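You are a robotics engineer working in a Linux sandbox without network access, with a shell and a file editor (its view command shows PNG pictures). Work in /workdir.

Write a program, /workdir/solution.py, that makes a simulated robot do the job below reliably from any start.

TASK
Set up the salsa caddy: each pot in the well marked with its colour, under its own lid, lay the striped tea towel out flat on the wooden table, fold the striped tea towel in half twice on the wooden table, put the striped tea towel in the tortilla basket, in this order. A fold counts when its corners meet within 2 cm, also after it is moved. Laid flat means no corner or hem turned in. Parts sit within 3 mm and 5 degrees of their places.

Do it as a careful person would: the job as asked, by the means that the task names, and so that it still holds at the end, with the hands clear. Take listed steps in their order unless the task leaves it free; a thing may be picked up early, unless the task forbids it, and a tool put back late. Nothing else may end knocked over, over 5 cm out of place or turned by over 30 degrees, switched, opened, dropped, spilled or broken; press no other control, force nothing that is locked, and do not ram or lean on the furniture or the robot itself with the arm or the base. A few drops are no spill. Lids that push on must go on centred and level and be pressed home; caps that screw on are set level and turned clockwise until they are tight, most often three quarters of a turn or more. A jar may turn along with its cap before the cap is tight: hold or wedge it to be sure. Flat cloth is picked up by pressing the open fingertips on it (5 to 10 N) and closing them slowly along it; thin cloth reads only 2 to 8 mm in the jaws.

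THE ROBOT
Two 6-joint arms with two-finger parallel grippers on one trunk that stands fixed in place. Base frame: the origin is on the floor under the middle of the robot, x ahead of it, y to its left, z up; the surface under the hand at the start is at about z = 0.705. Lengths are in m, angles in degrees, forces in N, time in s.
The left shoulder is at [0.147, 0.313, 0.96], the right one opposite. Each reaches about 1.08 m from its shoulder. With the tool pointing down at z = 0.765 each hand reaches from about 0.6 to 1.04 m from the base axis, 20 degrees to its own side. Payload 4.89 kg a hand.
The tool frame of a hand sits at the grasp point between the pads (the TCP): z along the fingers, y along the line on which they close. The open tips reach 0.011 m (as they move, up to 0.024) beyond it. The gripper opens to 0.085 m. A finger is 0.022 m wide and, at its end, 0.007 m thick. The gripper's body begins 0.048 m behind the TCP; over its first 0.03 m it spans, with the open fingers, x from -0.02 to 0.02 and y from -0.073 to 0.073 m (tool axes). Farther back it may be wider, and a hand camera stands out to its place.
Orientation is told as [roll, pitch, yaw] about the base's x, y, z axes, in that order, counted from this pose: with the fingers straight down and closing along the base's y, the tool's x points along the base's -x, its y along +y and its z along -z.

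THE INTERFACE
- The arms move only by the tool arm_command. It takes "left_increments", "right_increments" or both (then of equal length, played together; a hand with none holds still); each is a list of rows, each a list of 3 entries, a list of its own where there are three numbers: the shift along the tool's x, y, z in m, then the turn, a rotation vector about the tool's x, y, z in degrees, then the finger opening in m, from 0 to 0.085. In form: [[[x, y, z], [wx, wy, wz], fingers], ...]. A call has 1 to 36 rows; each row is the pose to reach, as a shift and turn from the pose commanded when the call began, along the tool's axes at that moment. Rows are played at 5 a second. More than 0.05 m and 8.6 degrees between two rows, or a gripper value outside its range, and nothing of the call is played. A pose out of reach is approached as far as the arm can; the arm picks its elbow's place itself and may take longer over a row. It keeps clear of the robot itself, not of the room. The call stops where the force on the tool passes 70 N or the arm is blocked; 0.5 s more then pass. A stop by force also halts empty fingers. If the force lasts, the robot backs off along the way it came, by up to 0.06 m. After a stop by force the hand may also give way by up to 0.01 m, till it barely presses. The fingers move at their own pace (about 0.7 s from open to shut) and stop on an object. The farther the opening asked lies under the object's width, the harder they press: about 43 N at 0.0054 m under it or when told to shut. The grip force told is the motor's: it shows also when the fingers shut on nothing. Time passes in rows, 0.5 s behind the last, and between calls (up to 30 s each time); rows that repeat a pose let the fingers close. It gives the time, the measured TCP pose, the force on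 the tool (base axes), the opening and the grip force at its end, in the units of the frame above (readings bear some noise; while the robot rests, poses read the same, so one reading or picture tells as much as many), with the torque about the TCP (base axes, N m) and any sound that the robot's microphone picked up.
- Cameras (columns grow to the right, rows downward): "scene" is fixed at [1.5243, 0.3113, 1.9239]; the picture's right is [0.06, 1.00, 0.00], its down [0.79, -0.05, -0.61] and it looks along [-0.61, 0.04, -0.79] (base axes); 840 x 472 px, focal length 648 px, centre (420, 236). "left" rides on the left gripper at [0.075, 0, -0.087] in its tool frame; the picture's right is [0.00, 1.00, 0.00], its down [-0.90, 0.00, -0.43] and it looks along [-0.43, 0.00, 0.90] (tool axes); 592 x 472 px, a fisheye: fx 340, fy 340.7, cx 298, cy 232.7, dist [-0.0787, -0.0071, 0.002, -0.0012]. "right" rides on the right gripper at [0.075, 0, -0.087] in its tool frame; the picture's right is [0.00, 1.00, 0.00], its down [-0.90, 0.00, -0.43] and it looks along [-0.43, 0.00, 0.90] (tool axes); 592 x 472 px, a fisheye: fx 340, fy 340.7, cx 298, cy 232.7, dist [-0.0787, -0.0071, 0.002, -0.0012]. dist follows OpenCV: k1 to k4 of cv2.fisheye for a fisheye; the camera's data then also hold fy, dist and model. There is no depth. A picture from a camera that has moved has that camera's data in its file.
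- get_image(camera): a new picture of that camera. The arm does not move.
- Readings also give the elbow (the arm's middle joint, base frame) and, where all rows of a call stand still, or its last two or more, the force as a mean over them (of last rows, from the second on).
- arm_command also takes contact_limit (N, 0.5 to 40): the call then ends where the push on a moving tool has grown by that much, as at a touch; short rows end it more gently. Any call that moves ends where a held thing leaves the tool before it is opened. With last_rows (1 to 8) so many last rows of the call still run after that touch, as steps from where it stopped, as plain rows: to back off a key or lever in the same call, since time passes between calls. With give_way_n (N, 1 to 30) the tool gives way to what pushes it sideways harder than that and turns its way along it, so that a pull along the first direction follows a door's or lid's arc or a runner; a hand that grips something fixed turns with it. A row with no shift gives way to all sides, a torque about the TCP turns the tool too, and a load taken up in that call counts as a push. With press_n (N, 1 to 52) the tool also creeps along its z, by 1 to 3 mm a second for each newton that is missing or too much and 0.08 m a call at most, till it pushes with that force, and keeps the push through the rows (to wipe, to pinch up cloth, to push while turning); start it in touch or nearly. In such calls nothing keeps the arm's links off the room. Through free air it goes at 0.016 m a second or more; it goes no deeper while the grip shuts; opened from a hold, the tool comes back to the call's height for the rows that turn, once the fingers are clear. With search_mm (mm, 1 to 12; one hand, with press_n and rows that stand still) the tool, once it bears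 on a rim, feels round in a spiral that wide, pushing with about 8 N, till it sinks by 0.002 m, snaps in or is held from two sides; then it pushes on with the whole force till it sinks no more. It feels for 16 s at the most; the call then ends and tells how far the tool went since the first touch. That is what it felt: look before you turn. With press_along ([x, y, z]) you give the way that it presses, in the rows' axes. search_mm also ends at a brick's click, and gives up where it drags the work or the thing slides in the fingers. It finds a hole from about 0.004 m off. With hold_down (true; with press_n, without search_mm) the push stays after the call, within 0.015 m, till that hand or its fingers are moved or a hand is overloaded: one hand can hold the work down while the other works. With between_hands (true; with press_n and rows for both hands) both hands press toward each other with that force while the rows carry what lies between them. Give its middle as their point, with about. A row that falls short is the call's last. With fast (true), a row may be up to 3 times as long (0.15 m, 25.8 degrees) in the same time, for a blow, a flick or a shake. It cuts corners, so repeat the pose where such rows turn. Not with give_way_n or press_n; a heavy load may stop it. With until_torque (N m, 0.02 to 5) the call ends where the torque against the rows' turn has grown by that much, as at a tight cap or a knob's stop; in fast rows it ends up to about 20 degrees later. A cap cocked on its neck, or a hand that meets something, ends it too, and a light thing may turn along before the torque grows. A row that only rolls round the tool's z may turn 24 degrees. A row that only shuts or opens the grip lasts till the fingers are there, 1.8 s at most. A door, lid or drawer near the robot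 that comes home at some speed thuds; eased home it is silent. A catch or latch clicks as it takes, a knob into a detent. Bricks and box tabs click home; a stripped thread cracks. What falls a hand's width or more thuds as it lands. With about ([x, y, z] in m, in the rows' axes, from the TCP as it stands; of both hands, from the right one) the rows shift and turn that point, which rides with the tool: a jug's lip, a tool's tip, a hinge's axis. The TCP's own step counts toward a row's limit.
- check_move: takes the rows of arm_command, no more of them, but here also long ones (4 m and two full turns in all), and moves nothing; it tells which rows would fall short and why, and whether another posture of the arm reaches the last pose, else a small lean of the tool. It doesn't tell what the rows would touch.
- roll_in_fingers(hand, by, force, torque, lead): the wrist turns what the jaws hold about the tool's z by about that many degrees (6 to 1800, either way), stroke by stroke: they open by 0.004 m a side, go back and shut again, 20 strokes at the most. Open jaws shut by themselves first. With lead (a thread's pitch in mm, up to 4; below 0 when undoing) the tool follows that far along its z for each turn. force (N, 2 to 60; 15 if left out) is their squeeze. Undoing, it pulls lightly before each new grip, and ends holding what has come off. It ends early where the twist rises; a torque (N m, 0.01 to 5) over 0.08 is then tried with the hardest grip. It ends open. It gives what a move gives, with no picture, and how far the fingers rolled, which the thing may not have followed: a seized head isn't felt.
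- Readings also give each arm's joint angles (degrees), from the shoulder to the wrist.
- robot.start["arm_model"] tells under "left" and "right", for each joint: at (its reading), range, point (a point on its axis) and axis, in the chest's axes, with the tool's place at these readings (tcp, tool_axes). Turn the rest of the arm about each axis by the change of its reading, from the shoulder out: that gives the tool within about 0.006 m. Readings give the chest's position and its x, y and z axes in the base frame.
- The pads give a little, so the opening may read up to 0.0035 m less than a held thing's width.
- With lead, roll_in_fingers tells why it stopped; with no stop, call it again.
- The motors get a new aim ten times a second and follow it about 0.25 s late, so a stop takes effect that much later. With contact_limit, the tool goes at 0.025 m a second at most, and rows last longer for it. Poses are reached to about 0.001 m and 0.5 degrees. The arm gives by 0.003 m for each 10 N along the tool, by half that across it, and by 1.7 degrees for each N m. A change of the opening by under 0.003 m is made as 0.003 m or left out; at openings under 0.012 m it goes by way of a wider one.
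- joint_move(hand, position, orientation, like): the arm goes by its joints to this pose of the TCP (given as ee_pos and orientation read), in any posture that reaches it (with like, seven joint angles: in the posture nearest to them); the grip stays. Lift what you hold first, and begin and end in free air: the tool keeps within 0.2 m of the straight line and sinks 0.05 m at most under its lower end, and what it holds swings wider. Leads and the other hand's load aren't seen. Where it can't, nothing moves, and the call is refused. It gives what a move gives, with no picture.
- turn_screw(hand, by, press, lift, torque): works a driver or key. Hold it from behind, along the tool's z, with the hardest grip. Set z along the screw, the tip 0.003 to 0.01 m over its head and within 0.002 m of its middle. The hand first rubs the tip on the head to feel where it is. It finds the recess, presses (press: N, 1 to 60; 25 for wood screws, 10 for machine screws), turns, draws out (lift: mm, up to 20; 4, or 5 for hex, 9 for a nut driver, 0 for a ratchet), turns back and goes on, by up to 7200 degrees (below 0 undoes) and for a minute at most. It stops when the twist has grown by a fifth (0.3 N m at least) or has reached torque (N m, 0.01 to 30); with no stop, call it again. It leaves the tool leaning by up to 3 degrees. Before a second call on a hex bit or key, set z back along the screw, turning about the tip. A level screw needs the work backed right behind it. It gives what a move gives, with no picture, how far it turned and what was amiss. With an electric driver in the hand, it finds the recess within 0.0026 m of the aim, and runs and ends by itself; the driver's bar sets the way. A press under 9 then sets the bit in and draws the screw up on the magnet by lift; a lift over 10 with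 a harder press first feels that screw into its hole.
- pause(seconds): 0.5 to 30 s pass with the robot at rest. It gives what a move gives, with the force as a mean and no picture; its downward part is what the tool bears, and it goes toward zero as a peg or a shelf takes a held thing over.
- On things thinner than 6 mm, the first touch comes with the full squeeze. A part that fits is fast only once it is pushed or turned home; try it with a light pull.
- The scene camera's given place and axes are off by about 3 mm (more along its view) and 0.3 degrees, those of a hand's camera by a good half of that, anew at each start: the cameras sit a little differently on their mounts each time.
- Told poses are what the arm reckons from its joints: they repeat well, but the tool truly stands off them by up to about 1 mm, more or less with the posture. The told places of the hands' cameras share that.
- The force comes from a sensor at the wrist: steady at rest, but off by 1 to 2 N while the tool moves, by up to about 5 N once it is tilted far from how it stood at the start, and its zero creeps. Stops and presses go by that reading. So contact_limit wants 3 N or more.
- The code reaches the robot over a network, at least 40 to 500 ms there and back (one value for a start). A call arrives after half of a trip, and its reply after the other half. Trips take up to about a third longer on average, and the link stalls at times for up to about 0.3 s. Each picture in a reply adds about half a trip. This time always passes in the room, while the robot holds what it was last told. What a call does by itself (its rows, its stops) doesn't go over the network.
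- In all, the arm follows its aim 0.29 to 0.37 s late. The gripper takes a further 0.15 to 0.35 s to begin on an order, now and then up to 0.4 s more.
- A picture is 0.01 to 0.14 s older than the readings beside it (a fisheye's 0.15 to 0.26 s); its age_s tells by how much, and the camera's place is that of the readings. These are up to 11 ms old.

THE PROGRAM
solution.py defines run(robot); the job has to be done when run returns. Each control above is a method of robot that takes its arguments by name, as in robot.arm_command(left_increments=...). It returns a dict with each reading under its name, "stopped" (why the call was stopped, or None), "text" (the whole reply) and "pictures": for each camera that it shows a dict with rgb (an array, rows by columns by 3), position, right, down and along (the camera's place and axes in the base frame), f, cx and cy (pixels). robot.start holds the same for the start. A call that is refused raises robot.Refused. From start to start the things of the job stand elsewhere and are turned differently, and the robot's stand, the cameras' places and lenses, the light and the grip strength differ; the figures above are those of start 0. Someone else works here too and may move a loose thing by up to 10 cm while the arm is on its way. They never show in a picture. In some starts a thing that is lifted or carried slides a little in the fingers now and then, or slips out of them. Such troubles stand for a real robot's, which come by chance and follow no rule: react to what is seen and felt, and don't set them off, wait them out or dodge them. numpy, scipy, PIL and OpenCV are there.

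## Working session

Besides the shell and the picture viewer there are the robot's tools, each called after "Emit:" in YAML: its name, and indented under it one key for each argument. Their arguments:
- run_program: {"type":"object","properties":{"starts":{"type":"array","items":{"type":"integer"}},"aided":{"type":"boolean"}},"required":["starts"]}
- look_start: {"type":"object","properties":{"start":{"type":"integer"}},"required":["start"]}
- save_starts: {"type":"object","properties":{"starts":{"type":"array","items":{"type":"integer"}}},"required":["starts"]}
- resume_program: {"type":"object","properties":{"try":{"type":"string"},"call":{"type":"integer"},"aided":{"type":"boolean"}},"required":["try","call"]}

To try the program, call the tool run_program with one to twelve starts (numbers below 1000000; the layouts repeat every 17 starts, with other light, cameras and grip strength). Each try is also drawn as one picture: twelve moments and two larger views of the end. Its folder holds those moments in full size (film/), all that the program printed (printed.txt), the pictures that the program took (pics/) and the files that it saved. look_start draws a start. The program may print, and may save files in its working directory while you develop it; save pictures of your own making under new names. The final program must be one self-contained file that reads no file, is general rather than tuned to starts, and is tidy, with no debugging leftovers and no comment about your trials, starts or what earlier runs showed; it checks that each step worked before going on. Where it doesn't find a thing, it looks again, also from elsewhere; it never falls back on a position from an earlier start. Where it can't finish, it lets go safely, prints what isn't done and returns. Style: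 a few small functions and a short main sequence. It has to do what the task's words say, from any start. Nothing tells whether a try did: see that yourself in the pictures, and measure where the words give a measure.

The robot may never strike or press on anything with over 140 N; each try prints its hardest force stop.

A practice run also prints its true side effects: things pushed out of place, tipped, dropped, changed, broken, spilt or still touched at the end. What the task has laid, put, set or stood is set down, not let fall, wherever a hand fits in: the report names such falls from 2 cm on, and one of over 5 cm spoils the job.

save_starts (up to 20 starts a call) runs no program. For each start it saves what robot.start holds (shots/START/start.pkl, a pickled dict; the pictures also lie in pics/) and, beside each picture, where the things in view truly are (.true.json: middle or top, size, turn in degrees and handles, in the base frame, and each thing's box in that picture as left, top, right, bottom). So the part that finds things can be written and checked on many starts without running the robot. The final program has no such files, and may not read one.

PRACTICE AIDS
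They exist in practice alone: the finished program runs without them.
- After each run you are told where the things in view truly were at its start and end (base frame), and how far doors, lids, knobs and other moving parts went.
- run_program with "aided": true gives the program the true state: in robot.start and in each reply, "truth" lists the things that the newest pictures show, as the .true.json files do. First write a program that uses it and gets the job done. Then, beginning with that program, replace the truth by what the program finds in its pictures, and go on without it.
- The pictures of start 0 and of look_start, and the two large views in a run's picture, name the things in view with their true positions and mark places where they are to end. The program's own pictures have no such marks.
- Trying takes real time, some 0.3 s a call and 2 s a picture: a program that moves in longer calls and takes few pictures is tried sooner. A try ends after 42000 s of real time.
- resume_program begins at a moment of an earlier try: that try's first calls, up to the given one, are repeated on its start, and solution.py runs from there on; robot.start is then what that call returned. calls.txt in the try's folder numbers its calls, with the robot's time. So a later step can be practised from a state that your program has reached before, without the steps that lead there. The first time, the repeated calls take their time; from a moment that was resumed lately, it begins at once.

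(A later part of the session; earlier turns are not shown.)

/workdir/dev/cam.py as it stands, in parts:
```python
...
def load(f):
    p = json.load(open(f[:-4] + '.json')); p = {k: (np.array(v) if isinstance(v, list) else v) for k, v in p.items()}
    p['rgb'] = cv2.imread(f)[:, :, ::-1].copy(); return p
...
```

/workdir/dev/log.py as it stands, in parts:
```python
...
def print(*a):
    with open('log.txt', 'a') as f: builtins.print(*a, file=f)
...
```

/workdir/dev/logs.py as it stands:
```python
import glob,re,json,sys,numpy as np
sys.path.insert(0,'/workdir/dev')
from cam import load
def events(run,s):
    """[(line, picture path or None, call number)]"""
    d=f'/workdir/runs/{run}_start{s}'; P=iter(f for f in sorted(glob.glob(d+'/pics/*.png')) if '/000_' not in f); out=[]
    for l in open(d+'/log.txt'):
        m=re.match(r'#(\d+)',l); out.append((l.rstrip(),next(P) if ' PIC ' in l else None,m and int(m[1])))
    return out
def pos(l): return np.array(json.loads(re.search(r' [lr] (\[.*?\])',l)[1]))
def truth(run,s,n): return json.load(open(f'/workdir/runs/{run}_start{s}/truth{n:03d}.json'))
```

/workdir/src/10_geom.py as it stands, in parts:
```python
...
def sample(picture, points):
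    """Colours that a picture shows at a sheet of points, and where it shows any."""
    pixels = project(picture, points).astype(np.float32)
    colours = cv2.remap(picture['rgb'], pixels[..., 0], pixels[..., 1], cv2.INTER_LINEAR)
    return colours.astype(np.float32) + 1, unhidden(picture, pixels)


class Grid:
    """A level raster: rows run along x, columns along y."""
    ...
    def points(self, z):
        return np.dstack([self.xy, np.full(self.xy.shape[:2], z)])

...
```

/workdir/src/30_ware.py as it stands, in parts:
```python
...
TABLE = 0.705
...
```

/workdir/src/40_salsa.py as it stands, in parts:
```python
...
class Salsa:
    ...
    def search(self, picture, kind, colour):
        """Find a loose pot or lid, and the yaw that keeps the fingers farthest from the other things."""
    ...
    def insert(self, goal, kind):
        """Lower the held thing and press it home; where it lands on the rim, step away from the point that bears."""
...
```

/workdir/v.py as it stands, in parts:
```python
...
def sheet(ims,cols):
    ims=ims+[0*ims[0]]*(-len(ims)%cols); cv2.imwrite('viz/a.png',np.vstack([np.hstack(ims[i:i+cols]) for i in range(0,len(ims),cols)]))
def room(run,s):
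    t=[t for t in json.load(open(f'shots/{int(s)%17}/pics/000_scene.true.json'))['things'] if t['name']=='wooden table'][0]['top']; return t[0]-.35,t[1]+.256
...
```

View /workdir/viz/a.png

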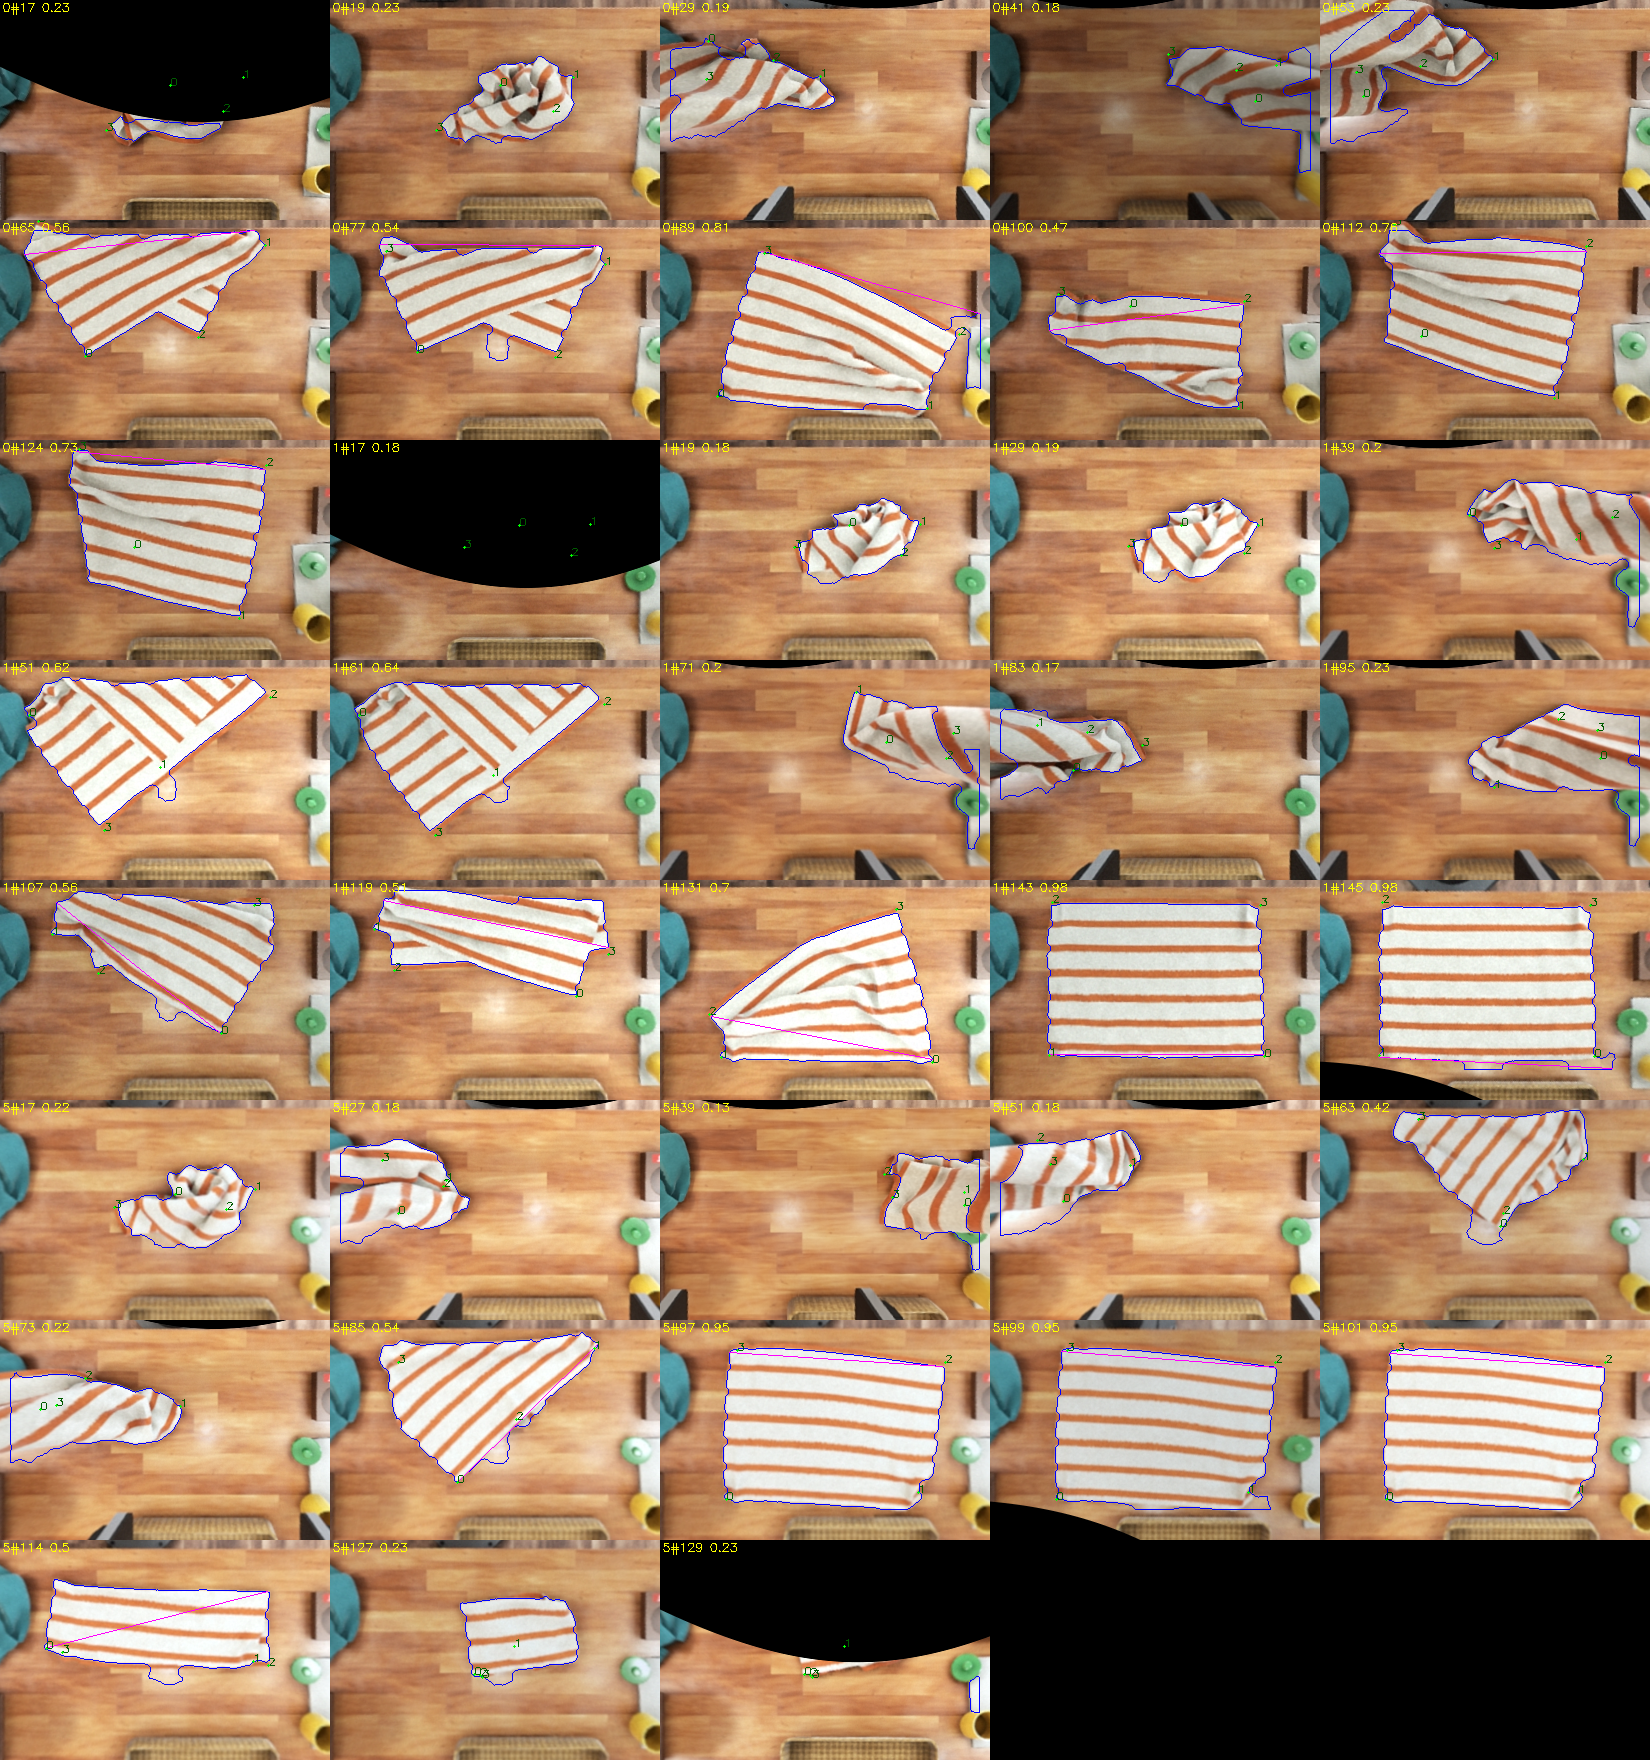

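```bash
cd /workdir && python3 - <<'EOF'
import re,json,numpy as np,sys
sys.path.insert(0,'dev'); from logs import *
for s in (8,11,0,1,5,7,14):
    L=[l.rstrip() for l in open(f'runs/009_start{s}/log.txt')]; P={}; W={}; F={}; tw=None
    for i,l in enumerate(L):
        if 'TOWEL' in l: tw=np.array(json.loads(l.split()[1]))
        m=re.match(r'#(\d+) t=\S+ ([lr]) ',l)
        if m: P[m[2]]=pos(l); W[m[2]]=float(re.search(r'w=(\S+)',l)[1]); F[m[2]]=json.loads(re.search(r'F=(\S+)',l)[1]); n=m[1]; last=l
        if 'SPAN' in l:
            d={h:np.linalg.norm(tw-P[h]+[0,0,.02],axis=1) for h in P}
            print(s,n,l.strip(),*[f"{h}: c{d[h].argmin()} {d[h].min():.3f} w{W[h]} Fy{F[h][1]}" for h in 'lr'], 'stop' if 'stopped' in last else 'NOSTOP', last[last.find('stopped'):][8:30])
EOF
sed -n '/^#18 /,/^#45 /p' runs/009_start8/log.txt | cut -c1-190
```

```text
8 41 SPAN 0.354 l: c1 0.032 w0.0032 Fy-2.4 r: c3 0.089 w0.0032 Fy1.5 stop in row 13 (right hand)
8 53 SPAN 0.447 l: c1 0.031 w0.0032 Fy-2.3 r: c3 0.025 w0.0036 Fy2.0 stop in row 17 (right hand)
8 65 SPAN 0.363 1.0 l: c2 0.032 w0.0027 Fy-2.1 r: c3 0.019 w0.002 Fy1.8 stop in row 6 (left hand): 
11 26 SPAN 0.346 l: c1 0.066 w0.0023 Fy-2.5 r: c3 0.027 w0.0031 Fy2.6 stop in row 11 (right hand)
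11 38 SPAN 0.42 l: c1 0.068 w0.0023 Fy-1.1 r: c3 0.023 w0.0036 Fy1.4 stop in row 18 (left hand):
11 50 SPAN 0.335 1.0 l: c2 0.032 w0.0036 Fy-1.4 r: c3 0.034 w0.0023 Fy1.9 stop in row 10 (left hand):
11 83 SPAN 0.479 l: c1 0.008 w0.0021 Fy-2.6 r: c3 0.018 w0.0029 Fy2.9 NOSTOP 
11 95 SPAN 0.345 1.0 l: c2 0.036 w0.0029 Fy-1.8 r: c3 0.028 w0.0031 Fy1.2 stop in row 8 (left hand): 
0 36 SPAN 0.34 l: c1 0.101 w0.0032 Fy-1.7 r: c3 0.040 w0.0029 Fy2.0 stop in row 9 (right hand):
0 48 SPAN 0.323 l: c1 0.102 w0.0032 Fy-2.3 r: c3 0.079 w0.0025 Fy2.4 stop in row 10 (left hand):
0 60 SPAN 0.427 l: c1 0.024 w0.0029 Fy-1.5 r: c3 0.082 w0.0025 Fy2.1 stop in row 18 (right hand)
0 72 SPAN 0.377 -1.0 l: c1 0.022 w0.0025 Fy0.2 r: c3 0.073 w0.0022 Fy0.5 NOSTOP 
0 84 SPAN 0.35 1.0 l: c1 0.033 w0.0032 Fy-2.3 r: c0 0.023 w0.0025 Fy2.1 stop in row 8 (left hand): 
0 107 SPAN 0.335 -1.0 l: c2 0.027 w0.0025 Fy-2.0 r: c3 0.051 w0.0108 Fy2.4 stop in row 8 (right hand):
0 119 SPAN 0.333 -1.0 l: c2 0.028 w0.0025 Fy-1.9 r: c3 0.055 w0.0032 Fy2.4 stop in row 7 (left hand): 
1 46 SPAN 0.414 l: c2 0.051 w0.0012 Fy-2.2 r: c0 0.096 w0.0096 Fy2.2 stop in row 16 (right hand)
1 78 SPAN 0.305 l: c3 0.126 w0.002 Fy-2.6 r: c1 0.102 w0.0041 Fy3.0 stop in row 9 (left hand): 
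1 90 SPAN 0.324 l: c3 0.046 w0.0023 Fy-2.5 r: c1 0.104 w0.0035 Fy2.9 stop in row 10 (right hand)
1 102 SPAN 0.371 l: c3 0.048 w0.0023 Fy-2.4 r: c1 0.060 w0.0035 Fy2.5 stop in row 10 (right hand)
1 114 SPAN 0.375 -1.0 l: c3 0.126 w0.0035 Fy-2.6 r: c1 0.069 w0.0035 Fy2.9 stop in row 6 (right hand):
1 126 SPAN 0.346 1.0 l: c0 0.025 w0.0029 Fy-2.3 r: c1 0.026 w0.0032 Fy2.7 stop in row 7 (right hand):
1 138 SPAN 0.347 -1.0 l: c3 0.026 w0.0035 Fy-2.4 r: c2 0.028 w0.0029 Fy2.3 stop in row 6 (right hand):
5 34 SPAN 0.275 l: c0 0.136 w0.0036 Fy-1.3 r: c3 0.073 w0.002 Fy1.3 stop in row 6 (right hand):
5 46 SPAN 0.255 l: c0 0.141 w0.0036 Fy-1.7 r: c3 0.039 w0.0032 Fy2.2 stop in row 6 (left hand): 
5 58 SPAN 0.32 l: c1 0.036 w0.0028 Fy-1.3 r: c3 0.037 w0.0032 Fy1.5 stop in row 9 (right hand):
5 80 SPAN 0.393 l: c1 0.020 w0.0032 Fy-1.1 r: c3 0.032 w0.004 Fy1.0 stop in row 13 (left hand):
5 92 SPAN 0.328 1.0 l: c1 0.022 w0.0028 Fy-0.5 r: c0 0.023 w0.0024 Fy1.0 stop in row 8 (right hand):
7 36 SPAN 0.288 l: c1 0.066 w0.0023 Fy-1.8 r: c3 0.163 w0.0021 Fy2.7 stop in row 10 (left hand):
7 62 SPAN 0.281 l: c1 0.066 w0.0023 Fy-2.2 r: c3 0.033 w0.0028 Fy2.4 stop in row 6 (left hand): 
7 74 SPAN 0.385 l: c1 0.036 w0.0023 Fy-2.0 r: c3 0.035 w0.0028 Fy2.0 stop in row 12 (left hand):
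7 97 SPAN 0.313 1.0 l: c2 0.022 w0.0085 Fy-1.5 r: c3 0.026 w0.0028 Fy2.7 stop in row 7 (left hand): 
7 109 SPAN 0.314 -1.0 l: c1 0.026 w0.0023 Fy-2.1 r: c0 0.022 w0.0023 Fy2.6 stop in row 7 (left hand): 
7 121 SPAN 0.375 1.0 l: c2 0.107 w0.0028 Fy-2.0 r: c3 0.033 w0.0028 Fy2.3 stop in row 6 (left hand): 
7 148 SPAN 0.475 l: c1 0.032 w0.0028 Fy-2.7 r: c3 0.008 w0.0023 Fy2.6 stop in row 12 (left hand):
14 36 SPAN 0.397 l: c1 0.031 w0.004 Fy-1.3 r: c3 0.068 w0.0092 Fy0.5 stop in row 15 (left hand):
14 48 SPAN 0.335 1.0 l: c1 0.056 w0.0027 Fy-1.3 r: c0 0.026 w0.0025 Fy1.1 stop in row 8 (right hand):
14 121 SPAN 0.358 l: c1 0.036 w0.0027 Fy-1.8 r: c3 0.045 w0.0027 Fy2.3 stop in row 11 (right hand)
14 133 SPAN 0.359 l: c1 0.037 w0.0027 Fy-1.4 r: c3 0.039 w0.004 Fy1.7 stop in row 10 (right hand)
14 145 SPAN 0.375 l: c1 0.033 w0.0025 Fy-2.1 r: c3 0.038 w0.004 Fy2.6 stop in row 14 (left hand):
14 157 SPAN 0.377 -1.0 l: c1 0.049 w0.0015 Fy0.0 r: c3 0.065 w0.0025 Fy0.0 NOSTOP 
#18 t=29/73 l [0.4527,0.5901,1.0795] o=[-0.2,0.0,0.1] F=[-0.7,-0.1,0.3] w=0.0852 g=0.0  
#19 t=32/81 r [0.6091,0.0719,0.7491] o=[0.2,0.0,14.5] F=[-0.2,0.0,0.2] w=0.0405 g=0.0  
   TOWEL [[0.586,0.158,0.706],[0.581,0.313,0.706],[0.641,0.274,0.706],[0.609,0.032,0.707]] open 0.2 top 0.787
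#20 t=34/98 r [0.6093,0.0721,0.7318] o=[0.3,-0.1,14.5] F=[0.2,-0.4,2.1] w=0.0405 g=0.4 {'contact_limit': 4} stopped in row 5 (right hand): the force on the tool changed by as much as was ask
   TOWEL [[0.586,0.158,0.706],[0.581,0.313,0.706],[0.642,0.272,0.706],[0.605,0.032,0.706]] open 0.21 top 0.787
#21 t=35/110 r [0.6093,0.0719,0.7314] o=[0.4,-0.2,14.5] F=[0.0,-0.4,4.4] w=0.0405 g=0.9 {'press_n': 6} 
#22 t=37/127 r [0.6102,0.0727,0.7328] o=[0.1,0.0,14.5] F=[-0.1,-0.6,7.6] w=0.0032 g=41.6  
   TOWEL [[0.586,0.153,0.706],[0.583,0.311,0.706],[0.647,0.265,0.707],[0.609,0.036,0.709]] open 0.2 top 0.785
#23 t=38/140 r [0.6091,0.0717,0.759] o=[0.0,0.2,14.5] F=[0.4,-0.5,-0.8] w=0.0032 g=41.9  
   TOWEL [[0.587,0.152,0.706],[0.583,0.311,0.706],[0.65,0.265,0.706],[0.619,0.034,0.706]] open 0.2 top 0.785
#24 t=42/171 l [0.453,0.5898,1.0795] o=[0.1,0.0,0.1] F=[-0.1,-0.3,0.1] w=0.0852 g=0.2  
#24 t=42/171 r [0.4736,0.2439,1.2591] o=[11.5,-7.3,-0.6] F=[-0.3,0.7,-0.6] w=0.0032 g=42.0  
   TOWEL [[0.491,0.228,0.955],[0.491,0.305,0.857],[0.46,0.225,1.023],[0.499,0.218,1.16]] open 0.11 top 1.251
#25 t=46/203 r [0.473,-0.0501,0.9707] o=[0.2,0.2,0.0] F=[0.0,0.3,0.1] w=0.0032 g=41.7  
   TOWEL [[0.485,-0.055,0.706],[0.468,0.146,0.708],[0.481,-0.085,0.724],[0.5,-0.08,0.871]] open 0.2 top 0.968
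#26 t=49/227 l [0.5137,0.2705,1.004] o=[0.1,0.0,0.1] F=[-0.2,-0.3,-0.2] w=0.0852 g=0.1  
   TOWEL [[0.485,-0.055,0.706],[0.468,0.146,0.708],[0.475,-0.075,0.723],[0.496,-0.078,0.869]] open 0.2 top 0.968
#27 PIC left
   TOWEL [[0.485,-0.055,0.706],[0.468,0.146,0.708],[0.476,-0.076,0.723],[0.497,-0.078,0.869]] open 0.2 top 0.968
#28 t=52/257 l [0.4716,0.1106,0.7479] o=[0.1,-0.2,23.9] F=[0.1,-0.4,0.3] w=0.0399 g=0.0  
   TOWEL [[0.485,-0.055,0.706],[0.468,0.146,0.708],[0.475,-0.075,0.723],[0.497,-0.078,0.869]] open 0.2 top 0.968
#29 t=54/271 l [0.4723,0.1105,0.7386] o=[0.1,-0.2,23.9] F=[0.1,-0.3,-0.2] w=0.0405 g=0.0 {'contact_limit': 4} stopped in row 4 (left hand): the force on the tool changed by as much as was as
   TOWEL [[0.485,-0.054,0.706],[0.463,0.145,0.707],[0.478,-0.077,0.723],[0.499,-0.079,0.87]] open 0.2 top 0.968
#30 t=55/281 l [0.4721,0.1103,0.7355] o=[0.1,-0.2,23.9] F=[-0.4,-0.2,0.2] w=0.0405 g=0.0 {'press_n': 6} 
   TOWEL [[0.485,-0.054,0.706],[0.463,0.145,0.707],[0.478,-0.076,0.723],[0.499,-0.079,0.87]] open 0.2 top 0.968
#31 t=57/295 l [0.4721,0.1103,0.7355] o=[0.1,-0.2,23.9] F=[-0.2,-0.1,0.0] w=0.0 g=31.4  
#32 t=58/309 l [0.4719,0.1105,0.7652] o=[0.1,-0.2,23.9] F=[0.1,0.0,-0.1] w=0.0 g=31.0  
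#33 t=60/331 l [0.5128,0.2714,1.0042] o=[-0.2,0.4,0.5] F=[0.0,-0.5,-0.3] w=0.0852 g=0.2  
#34 PIC left
   TOWEL [[0.485,-0.054,0.706],[0.463,0.145,0.707],[0.477,-0.075,0.723],[0.499,-0.079,0.87]] open 0.2 top 0.968
#35 t=63/361 l [0.4622,0.102,0.7481] o=[0.1,0.0,20.7] F=[-0.4,-0.4,0.3] w=0.0399 g=0.0  
   TOWEL [[0.485,-0.054,0.706],[0.463,0.145,0.707],[0.477,-0.077,0.723],[0.498,-0.079,0.87]] open 0.2 top 0.968
#36 t=65/382 l [0.4627,0.1016,0.7291] o=[0.0,0.0,20.7] F=[0.1,-0.1,1.7] w=0.0399 g=0.2 {'contact_limit': 4} stopped in row 5 (left hand): the force on the tool changed by as much as was aske
   TOWEL [[0.485,-0.054,0.706],[0.464,0.144,0.708],[0.479,-0.077,0.723],[0.5,-0.078,0.871]] open 0.2 top 0.968
#37 t=66/392 l [0.4628,0.1016,0.7289] o=[-0.1,-0.1,20.7] F=[-0.6,0.6,4.9] w=0.0399 g=0.1 {'press_n': 7} 
#38 t=72/460 l [0.4638,0.1016,0.7308] o=[-0.1,0.1,20.6] F=[-0.1,-0.9,10.2] w=0.0032 g=6.2  
   TOWEL [[0.485,-0.054,0.706],[0.471,0.127,0.706],[0.482,-0.086,0.724],[0.5,-0.078,0.871]] open 0.18 top 0.968
#39 t=74/475 l [0.4626,0.1022,0.7569] o=[0.0,0.4,20.6] F=[0.0,-0.2,-0.4] w=0.0032 g=5.3  
   TOWEL [[0.485,-0.054,0.706],[0.475,0.121,0.716],[0.478,-0.086,0.724],[0.5,-0.079,0.871]] open 0.18 top 0.968
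#40 t=77/508 l [0.5348,0.2947,1.0398] o=[0.0,0.4,0.0] F=[-0.5,-0.6,-0.1] w=0.0027 g=4.7  
#40 t=77/508 r [0.5331,0.0463,1.041] o=[0.2,0.2,0.0] F=[0.8,-0.8,-0.3] w=0.0032 g=41.7  
   TOWEL [[0.504,0.097,0.741],[0.554,0.306,0.998],[0.547,0.161,0.824],[0.561,0.024,0.94]] open 0.22 top 1.038
#41 t=80/546 l [0.5352,0.3492,1.0395] o=[0.0,0.3,0.0] F=[-0.4,-2.4,0.2] w=0.0032 g=5.9 {'contact_limit': 3} stopped in row 13 (right hand): the force on the tool changed by as much as was as
#41 t=80/546 r [0.5335,-0.0085,1.0404] o=[0.2,0.3,0.0] F=[0.0,1.5,0.0] w=0.0032 g=41.8 {'contact_limit': 3} stopped in row 13 (right hand): the force on the tool changed by as much as was as
   TOWEL [[0.506,0.096,0.757],[0.555,0.361,0.998],[0.555,0.158,0.867],[0.562,-0.027,0.938]] open 0.25 top 1.037
   SPAN 0.354
#42 t=82/561 r [0.5332,-0.0092,1.0405] o=[0.3,0.2,0.0] F=[0.1,0.1,0.3] w=0.0399 g=0.0  
   TOWEL [[0.444,0.446,0.706],[0.554,0.361,0.997],[0.659,0.328,0.789],[0.554,0.202,0.706]] open 0.19 top 1.029
#43 t=84/584 l [0.4731,0.0999,1.2613] o=[0.0,0.2,0.0] F=[0.2,-0.4,-0.8] w=0.0027 g=5.1  
#43 t=84/584 r [0.4521,-0.2503,1.0806] o=[0.0,-0.1,0.0] F=[-0.6,0.1,0.3] w=0.0852 g=0.1  
   TOWEL [[0.495,0.088,0.876],[0.492,0.111,1.219],[0.481,0.18,1.013],[0.372,0.054,0.779]] open 0.15 top 1.251
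#44 t=88/615 l [0.4729,0.3898,0.9708] o=[-0.1,0.2,0.0] F=[0.3,-0.1,-0.1] w=0.0027 g=4.9  
   TOWEL [[0.489,0.277,0.706],[0.492,0.401,0.929],[0.521,0.447,0.713],[0.38,0.126,0.706]] open 0.23 top 0.961
#45 t=91/640 r [0.5131,0.0693,1.0049] o=[0.0,-0.1,0.0] F=[-0.6,-0.4,-0.1] w=0.0848 g=0.1  
```

```bash
cd /workdir && for s in 0 7; do grep -B7 -A1 -E "70 N|passed|limit of" runs/009_start$s/log.txt | grep -v TOWEL | cut -c1-250 | head -9; done; python3 - <<'EOF'
import re,json,numpy as np,sys,glob
sys.path.insert(0,'dev'); from logs import *
out=[]
for s in (8,11,0,1,5,7,14):
    R={}
    for l in open(f'runs/009_start{s}/log.txt'):
        m=re.match(r'#(\d+) t=(\d+)/\S+ ([lr]) ',l)
        if m: R.setdefault(int(m[1]),{})[m[3]]=dict(t=int(m[2]),p=pos(l),w=float(re.search(r'w=(\S+)',l)[1]),g=float(re.search(r'g=(\S+)',l)[1]),F=json.loads(re.search(r'F=(\S+)',l)[1]),l=l)
    for n,d in R.items():
        for h,a in d.items():
            if re.search(r"press_n': [6-9]",a['l']) and n+2 in R and h in R[n+2]:
                b,c=R[n+1][h],R[n+2][h]
                out.append(f"{s}#{n}{h}{len(d)} z{(a['p'][2]-.7)*1e3:.0f} F{a['F'][2]:.0f}>{b['F'][2]:.0f} {b['t']-a['t']}s w{c['w']*1e3:.1f} g{c['g']:.0f}")
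print(' | '.join(out))
EOF
```

```text
#53 PIC left
#54 t=124/932 l [0.4791,0.2509,0.7489] o=[0.4,-0.1,-20.3] F=[0.1,0.1,0.6] w=0.04 g=0.1  
#55 t=126/954 l [0.479,0.251,0.7291] o=[0.4,-0.1,-20.3] F=[0.4,0.8,1.3] w=0.04 g=0.0 {'contact_limit': 4} stopped in row 5 (left hand): the force on the tool changed by as much as was asked; the commanded pose now lies on the row's line,as far along 
#56 t=127/969 l [0.4791,0.251,0.7288] o=[0.4,-0.1,-20.3] F=[-0.2,1.1,5.3] w=0.04 g=0.6 {'press_n': 6} 
#57 t=130/1000 l [0.4792,0.2513,0.7308] o=[0.2,0.0,-20.3] F=[0.7,-0.1,1.1] w=0.0029 g=9.8  stopped in row 1 (left hand): the force on the tool passed its limit at 70 N (the readings are from after the stop); the commanded pose is now the mea
#124 t=265/1945 r [0.7116,0.0125,0.8174] o=[0.2,-0.1,0.1] F=[0.3,0.4,-0.1] w=0.0396 g=0.1  
#125 t=268/1952 l [0.5607,0.2195,1.1585] o=[0.2,0.3,0.1] F=[-0.4,0.9,0.0] w=0.0851 g=0.0  
#125 t=268/1952 r [0.5052,-0.1989,1.0793] o=[-0.2,0.1,0.1] F=[0.0,-0.2,-0.2] w=0.0851 g=0.1  
#126 PIC left
   FLAT? [0.645, 0.239] -15.3 [0.3, 0.437] [0.011, 0.01, -0.0, 0.048] 0.777
LOOK 0.772 [(0.536, [0.733, 0.0], [0.741, 0.436], np.float64(1.0)), (0.473, [0.451, 0.076], [0.547, 0.436], np.float64(-1.0))]
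#127 t=272/1961 l [0.7493,0.4369,0.7673] o=[-0.1,0.4,-1.0] F=[-1.7,1.0,5.1] w=0.0405 g=0.7  stopped in row 13 (left hand): the force on the tool passed its limit at 70 N (the readings are from after the stop); the commanded pose is now the me
#127 t=272/1961 r [0.722,0.0285,0.766] o=[-0.1,-0.1,-0.8] F=[0.2,0.7,-0.9] w=0.04 g=0.0  stopped in row 13 (left hand): the force on the tool passed its limit at 70 N (the readings are from after the stop); the commanded pose is now the me
LOST
8#21r1 z31 F4>8 2s w3.2 g42 | 8#30l1 z36 F0>0 2s w0.0 g31 | 8#37l1 z29 F5>10 6s w3.2 g5 | 8#49r1 z29 F5>8 6s w3.2 g7 | 8#61l2 z29 F4>9 2s w2.7 g6 | 8#61r2 z29 F5>10 2s w2.0 g40 | 8#77l2 z29 F7>45 6s w2.4 g10 | 8#77r2 z29 F5>9 6s w2.4 g10 | 8#90l1 z29 F8>4 6s w4.4 g11 | 8#105l1 z31 F6>10 6s w2.0 g16 | 11#13r1 z30 F4>7 1s w3.1 g23 | 11#22l1 z30 F5>10 3s w2.3 g23 | 11#34r1 z29 F6>10 6s w3.6 g3 | 11#46l2 z30 F4>9 3s w3.1 g2 | 11#46r2 z29 F7>9 3s w2.3 g23 | 11#58l2 z29 F7>12 1s w0.0 g0 | 11#58r2 z29 F4>8 1s w3.1 g23 | 11#70l1 z29 F5>6 2s w2.1 g23 | 11#79r1 z29 F6>9 6s w2.9 g23 | 11#91l2 z29 F8>10 2s w2.9 g3 | 11#91r2 z30 F5>9 2s w2.9 g7 | 11#107l2 z29 F5>9 6s w2.3 g24 | 11#107r2 z29 F7>8 6s w2.3 g23 | 11#120l1 z30 F10>15 2s w2.3 g7 | 11#135l1 z31 F6>12 3s w3.9 g23 | 0#23r1 z31 F6>9 6s w2.9 g7 | 0#32l1 z32 F5>7 6s w3.2 g11 | 0#44r1 z32 F2>3 6s w2.5 g9 | 0#56l1 z29 F5>1 3s w2.9 g9 | 0#68l2 z30 F7>3 3s w2.5 g11 | 0#68r2 z30 F4>6 3s w2.2 g43 | 0#80l2 z29 F5>4 2s w3.2 g43 | 0#80r2 z29 F6>9 2s w2.5 g43 | 0#92l2 z36 F5>9 2s w0.0 g35 | 0#92r2 z30 F0>4 2s w2.9 g5 | 0#103l2 z29 F7>10 3s w2.5 g18 | 0#103r2 z31 F5>8 3s w10.8 g42 | 0#115l2 z29 F5>81 2s w2.5 g17 | 0#115r2 z29 F5>6 2s w4.3 g10 | 1#23l1 z36 F4>5 2s w0.0 g17 | 1#33l1 z36 F4>6 2s w1.7 g24 | 1#42r1 z30 F5>8 3s w9.3 g24 | 1#55l1 z29 F5>9 1s w0.0 g17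 | 1#65l1 z29 F6>10 2s w2.0 g25 | 1#74r1 z29 F6>9 6s w3.2 g5 | 1#86l1 z31 F4>9 5s w2.3 g25 | 1#98r1 z31 F4>8 2s w3.5 g25 | 1#110l2 z29 F7>12 3s w2.9 g3 | 1#110r2 z30 F5>9 3s w3.5 g25 | 1#122l2 z29 F5>8 3s w2.9 g5 | 1#122r2 z30 F5>10 3s w3.2 g6 | 1#134l2 z29 F5>14 3s w3.5 g25 | 1#134r2 z29 F5>8 3s w2.3 g8 | 5#21r1 z30 F5>8 6s w2.0 g6 | 5#30l1 z31 F5>9 6s w3.2 g30 | 5#42r1 z31 F4>9 2s w3.2 g30 | 5#54l1 z29 F5>10 3s w2.8 g30 | 5#67r1 z36 F1>2 6s w4.4 g8 | 5#76l1 z29 F5>11 6s w2.8 g4 | 5#88l2 z30 F4>2 2s w2.8 g14 | 5#88r2 z29 F5>8 2s w2.4 g31 | 5#104l2 z28 F7>3 6s w2.8 g5 | 5#104r2 z29 F5>8 6s w2.0 g31 | 5#117l1 z29 F10>9 2s w2.8 g7 | 5#132l1 z31 F7>12 6s w2.0 g31 | 7#23r1 z31 F5>8 1s w2.1 g32 | 7#32l1 z30 F5>7 2s w2.3 g32 | 7#44r1 z29 F4>8 1s w0.0 g23 | 7#51r1 z29 F7>11 1s w0.0 g20 | 7#58r1 z30 F7>9 6s w2.8 g5 | 7#70l1 z31 F5>7 6s w2.3 g32 | 7#82l2 z29 F4>9 2s w2.8 g5 | 7#82r2 z29 F4>10 2s w0.0 g12 | 7#93l2 z30 F4>7 2s w8.5 g25 | 7#93r2 z29 F7>11 2s w2.8 g33 | 7#105l2 z29 F11>9 2s w2.3 g29 | 7#105r2 z29 F4>9 2s w2.3 g32 | 7#117l2 z29 F6>10 3s w2.8 g8 | 7#117r2 z29 F6>7 3s w2.8 g5 | 7#135r1 z29 F6>7 1s w2.3 g32 | 7#144l1 z29 F5>4 5s w2.8 g4 | 14#23l1 z31 F4>9 2s w4.0 g10 | 14#32r1 z31 F4>9 3s w10.5 g30 | 14#44l2 z29 F8>75 3s w2.7 g8 | 14#44r2 z29 F6>4 3s w2.5 g27 | 14#57l1 z36 F8>11 2s w0.0 g23 | 14#67l1 z36 F7>11 3s w0.0 g21 | 14#76l2 z67 F4>6 3s w0.0 g23 | 14#76r2 z42 F1>-0 3s w0.0 g24 | 14#85l2 z30 F5>7 2s w0.0 g24 | 14#85r2 z29 F8>10 2s w2.7 g6 | 14#96l2 z51 F6>-0 3s w0.0 g24 | 14#96r2 z42 F1>2 3s w3.2 g8 | 14#108r1 z31 F5>6 6s w2.7 g8 | 14#117l1 z30 F6>9 2s w2.7 g29 | 14#129r1 z30 F5>10 3s w4.0 g19 | 14#141l1 z30 F5>9 1s w2.5 g29 | 14#153l2 z29 F5>53 2s w1.5 g29 | 14#153r2 z29 F4>4 2s w2.5 g6
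```

```bash
cd /workdir
cat > t4.py <<'EOF'
from v import *
ims=[]
for s,n in ((8,87),(11,43),(11,100),(5,114),(1,145),(0,77),(14,None),(7,None)):
    E=[(p,k) for l,p,k in events('009',s) if p and (k==n if n else k>95)]; p=load(E[0][0]); ex,yc=room('009',s)
    g=Grid((ex,ex+.3799),(yc-.3,yc+.2999),.002); rgb,seen=sample(p,g.points(TABLE+.002)); L=np.log(ndimage.gaussian_filter(rgb,(.5,.5,0)))
    f=lambda a,lo,hi:cv2.applyColorMap(np.uint8(np.clip((a-lo)/(hi-lo),0,1)*255),cv2.COLORMAP_TURBO)
    ims+=[np.uint8(rgb-1)[...,::-1],f(L[...,0]-L[...,2],-.1,1.5),f(L[...,0]-L[...,1],-.05,.9)]
sheet(ims,6)
EOF
python3 t4.py
```

```text
(no output)
```

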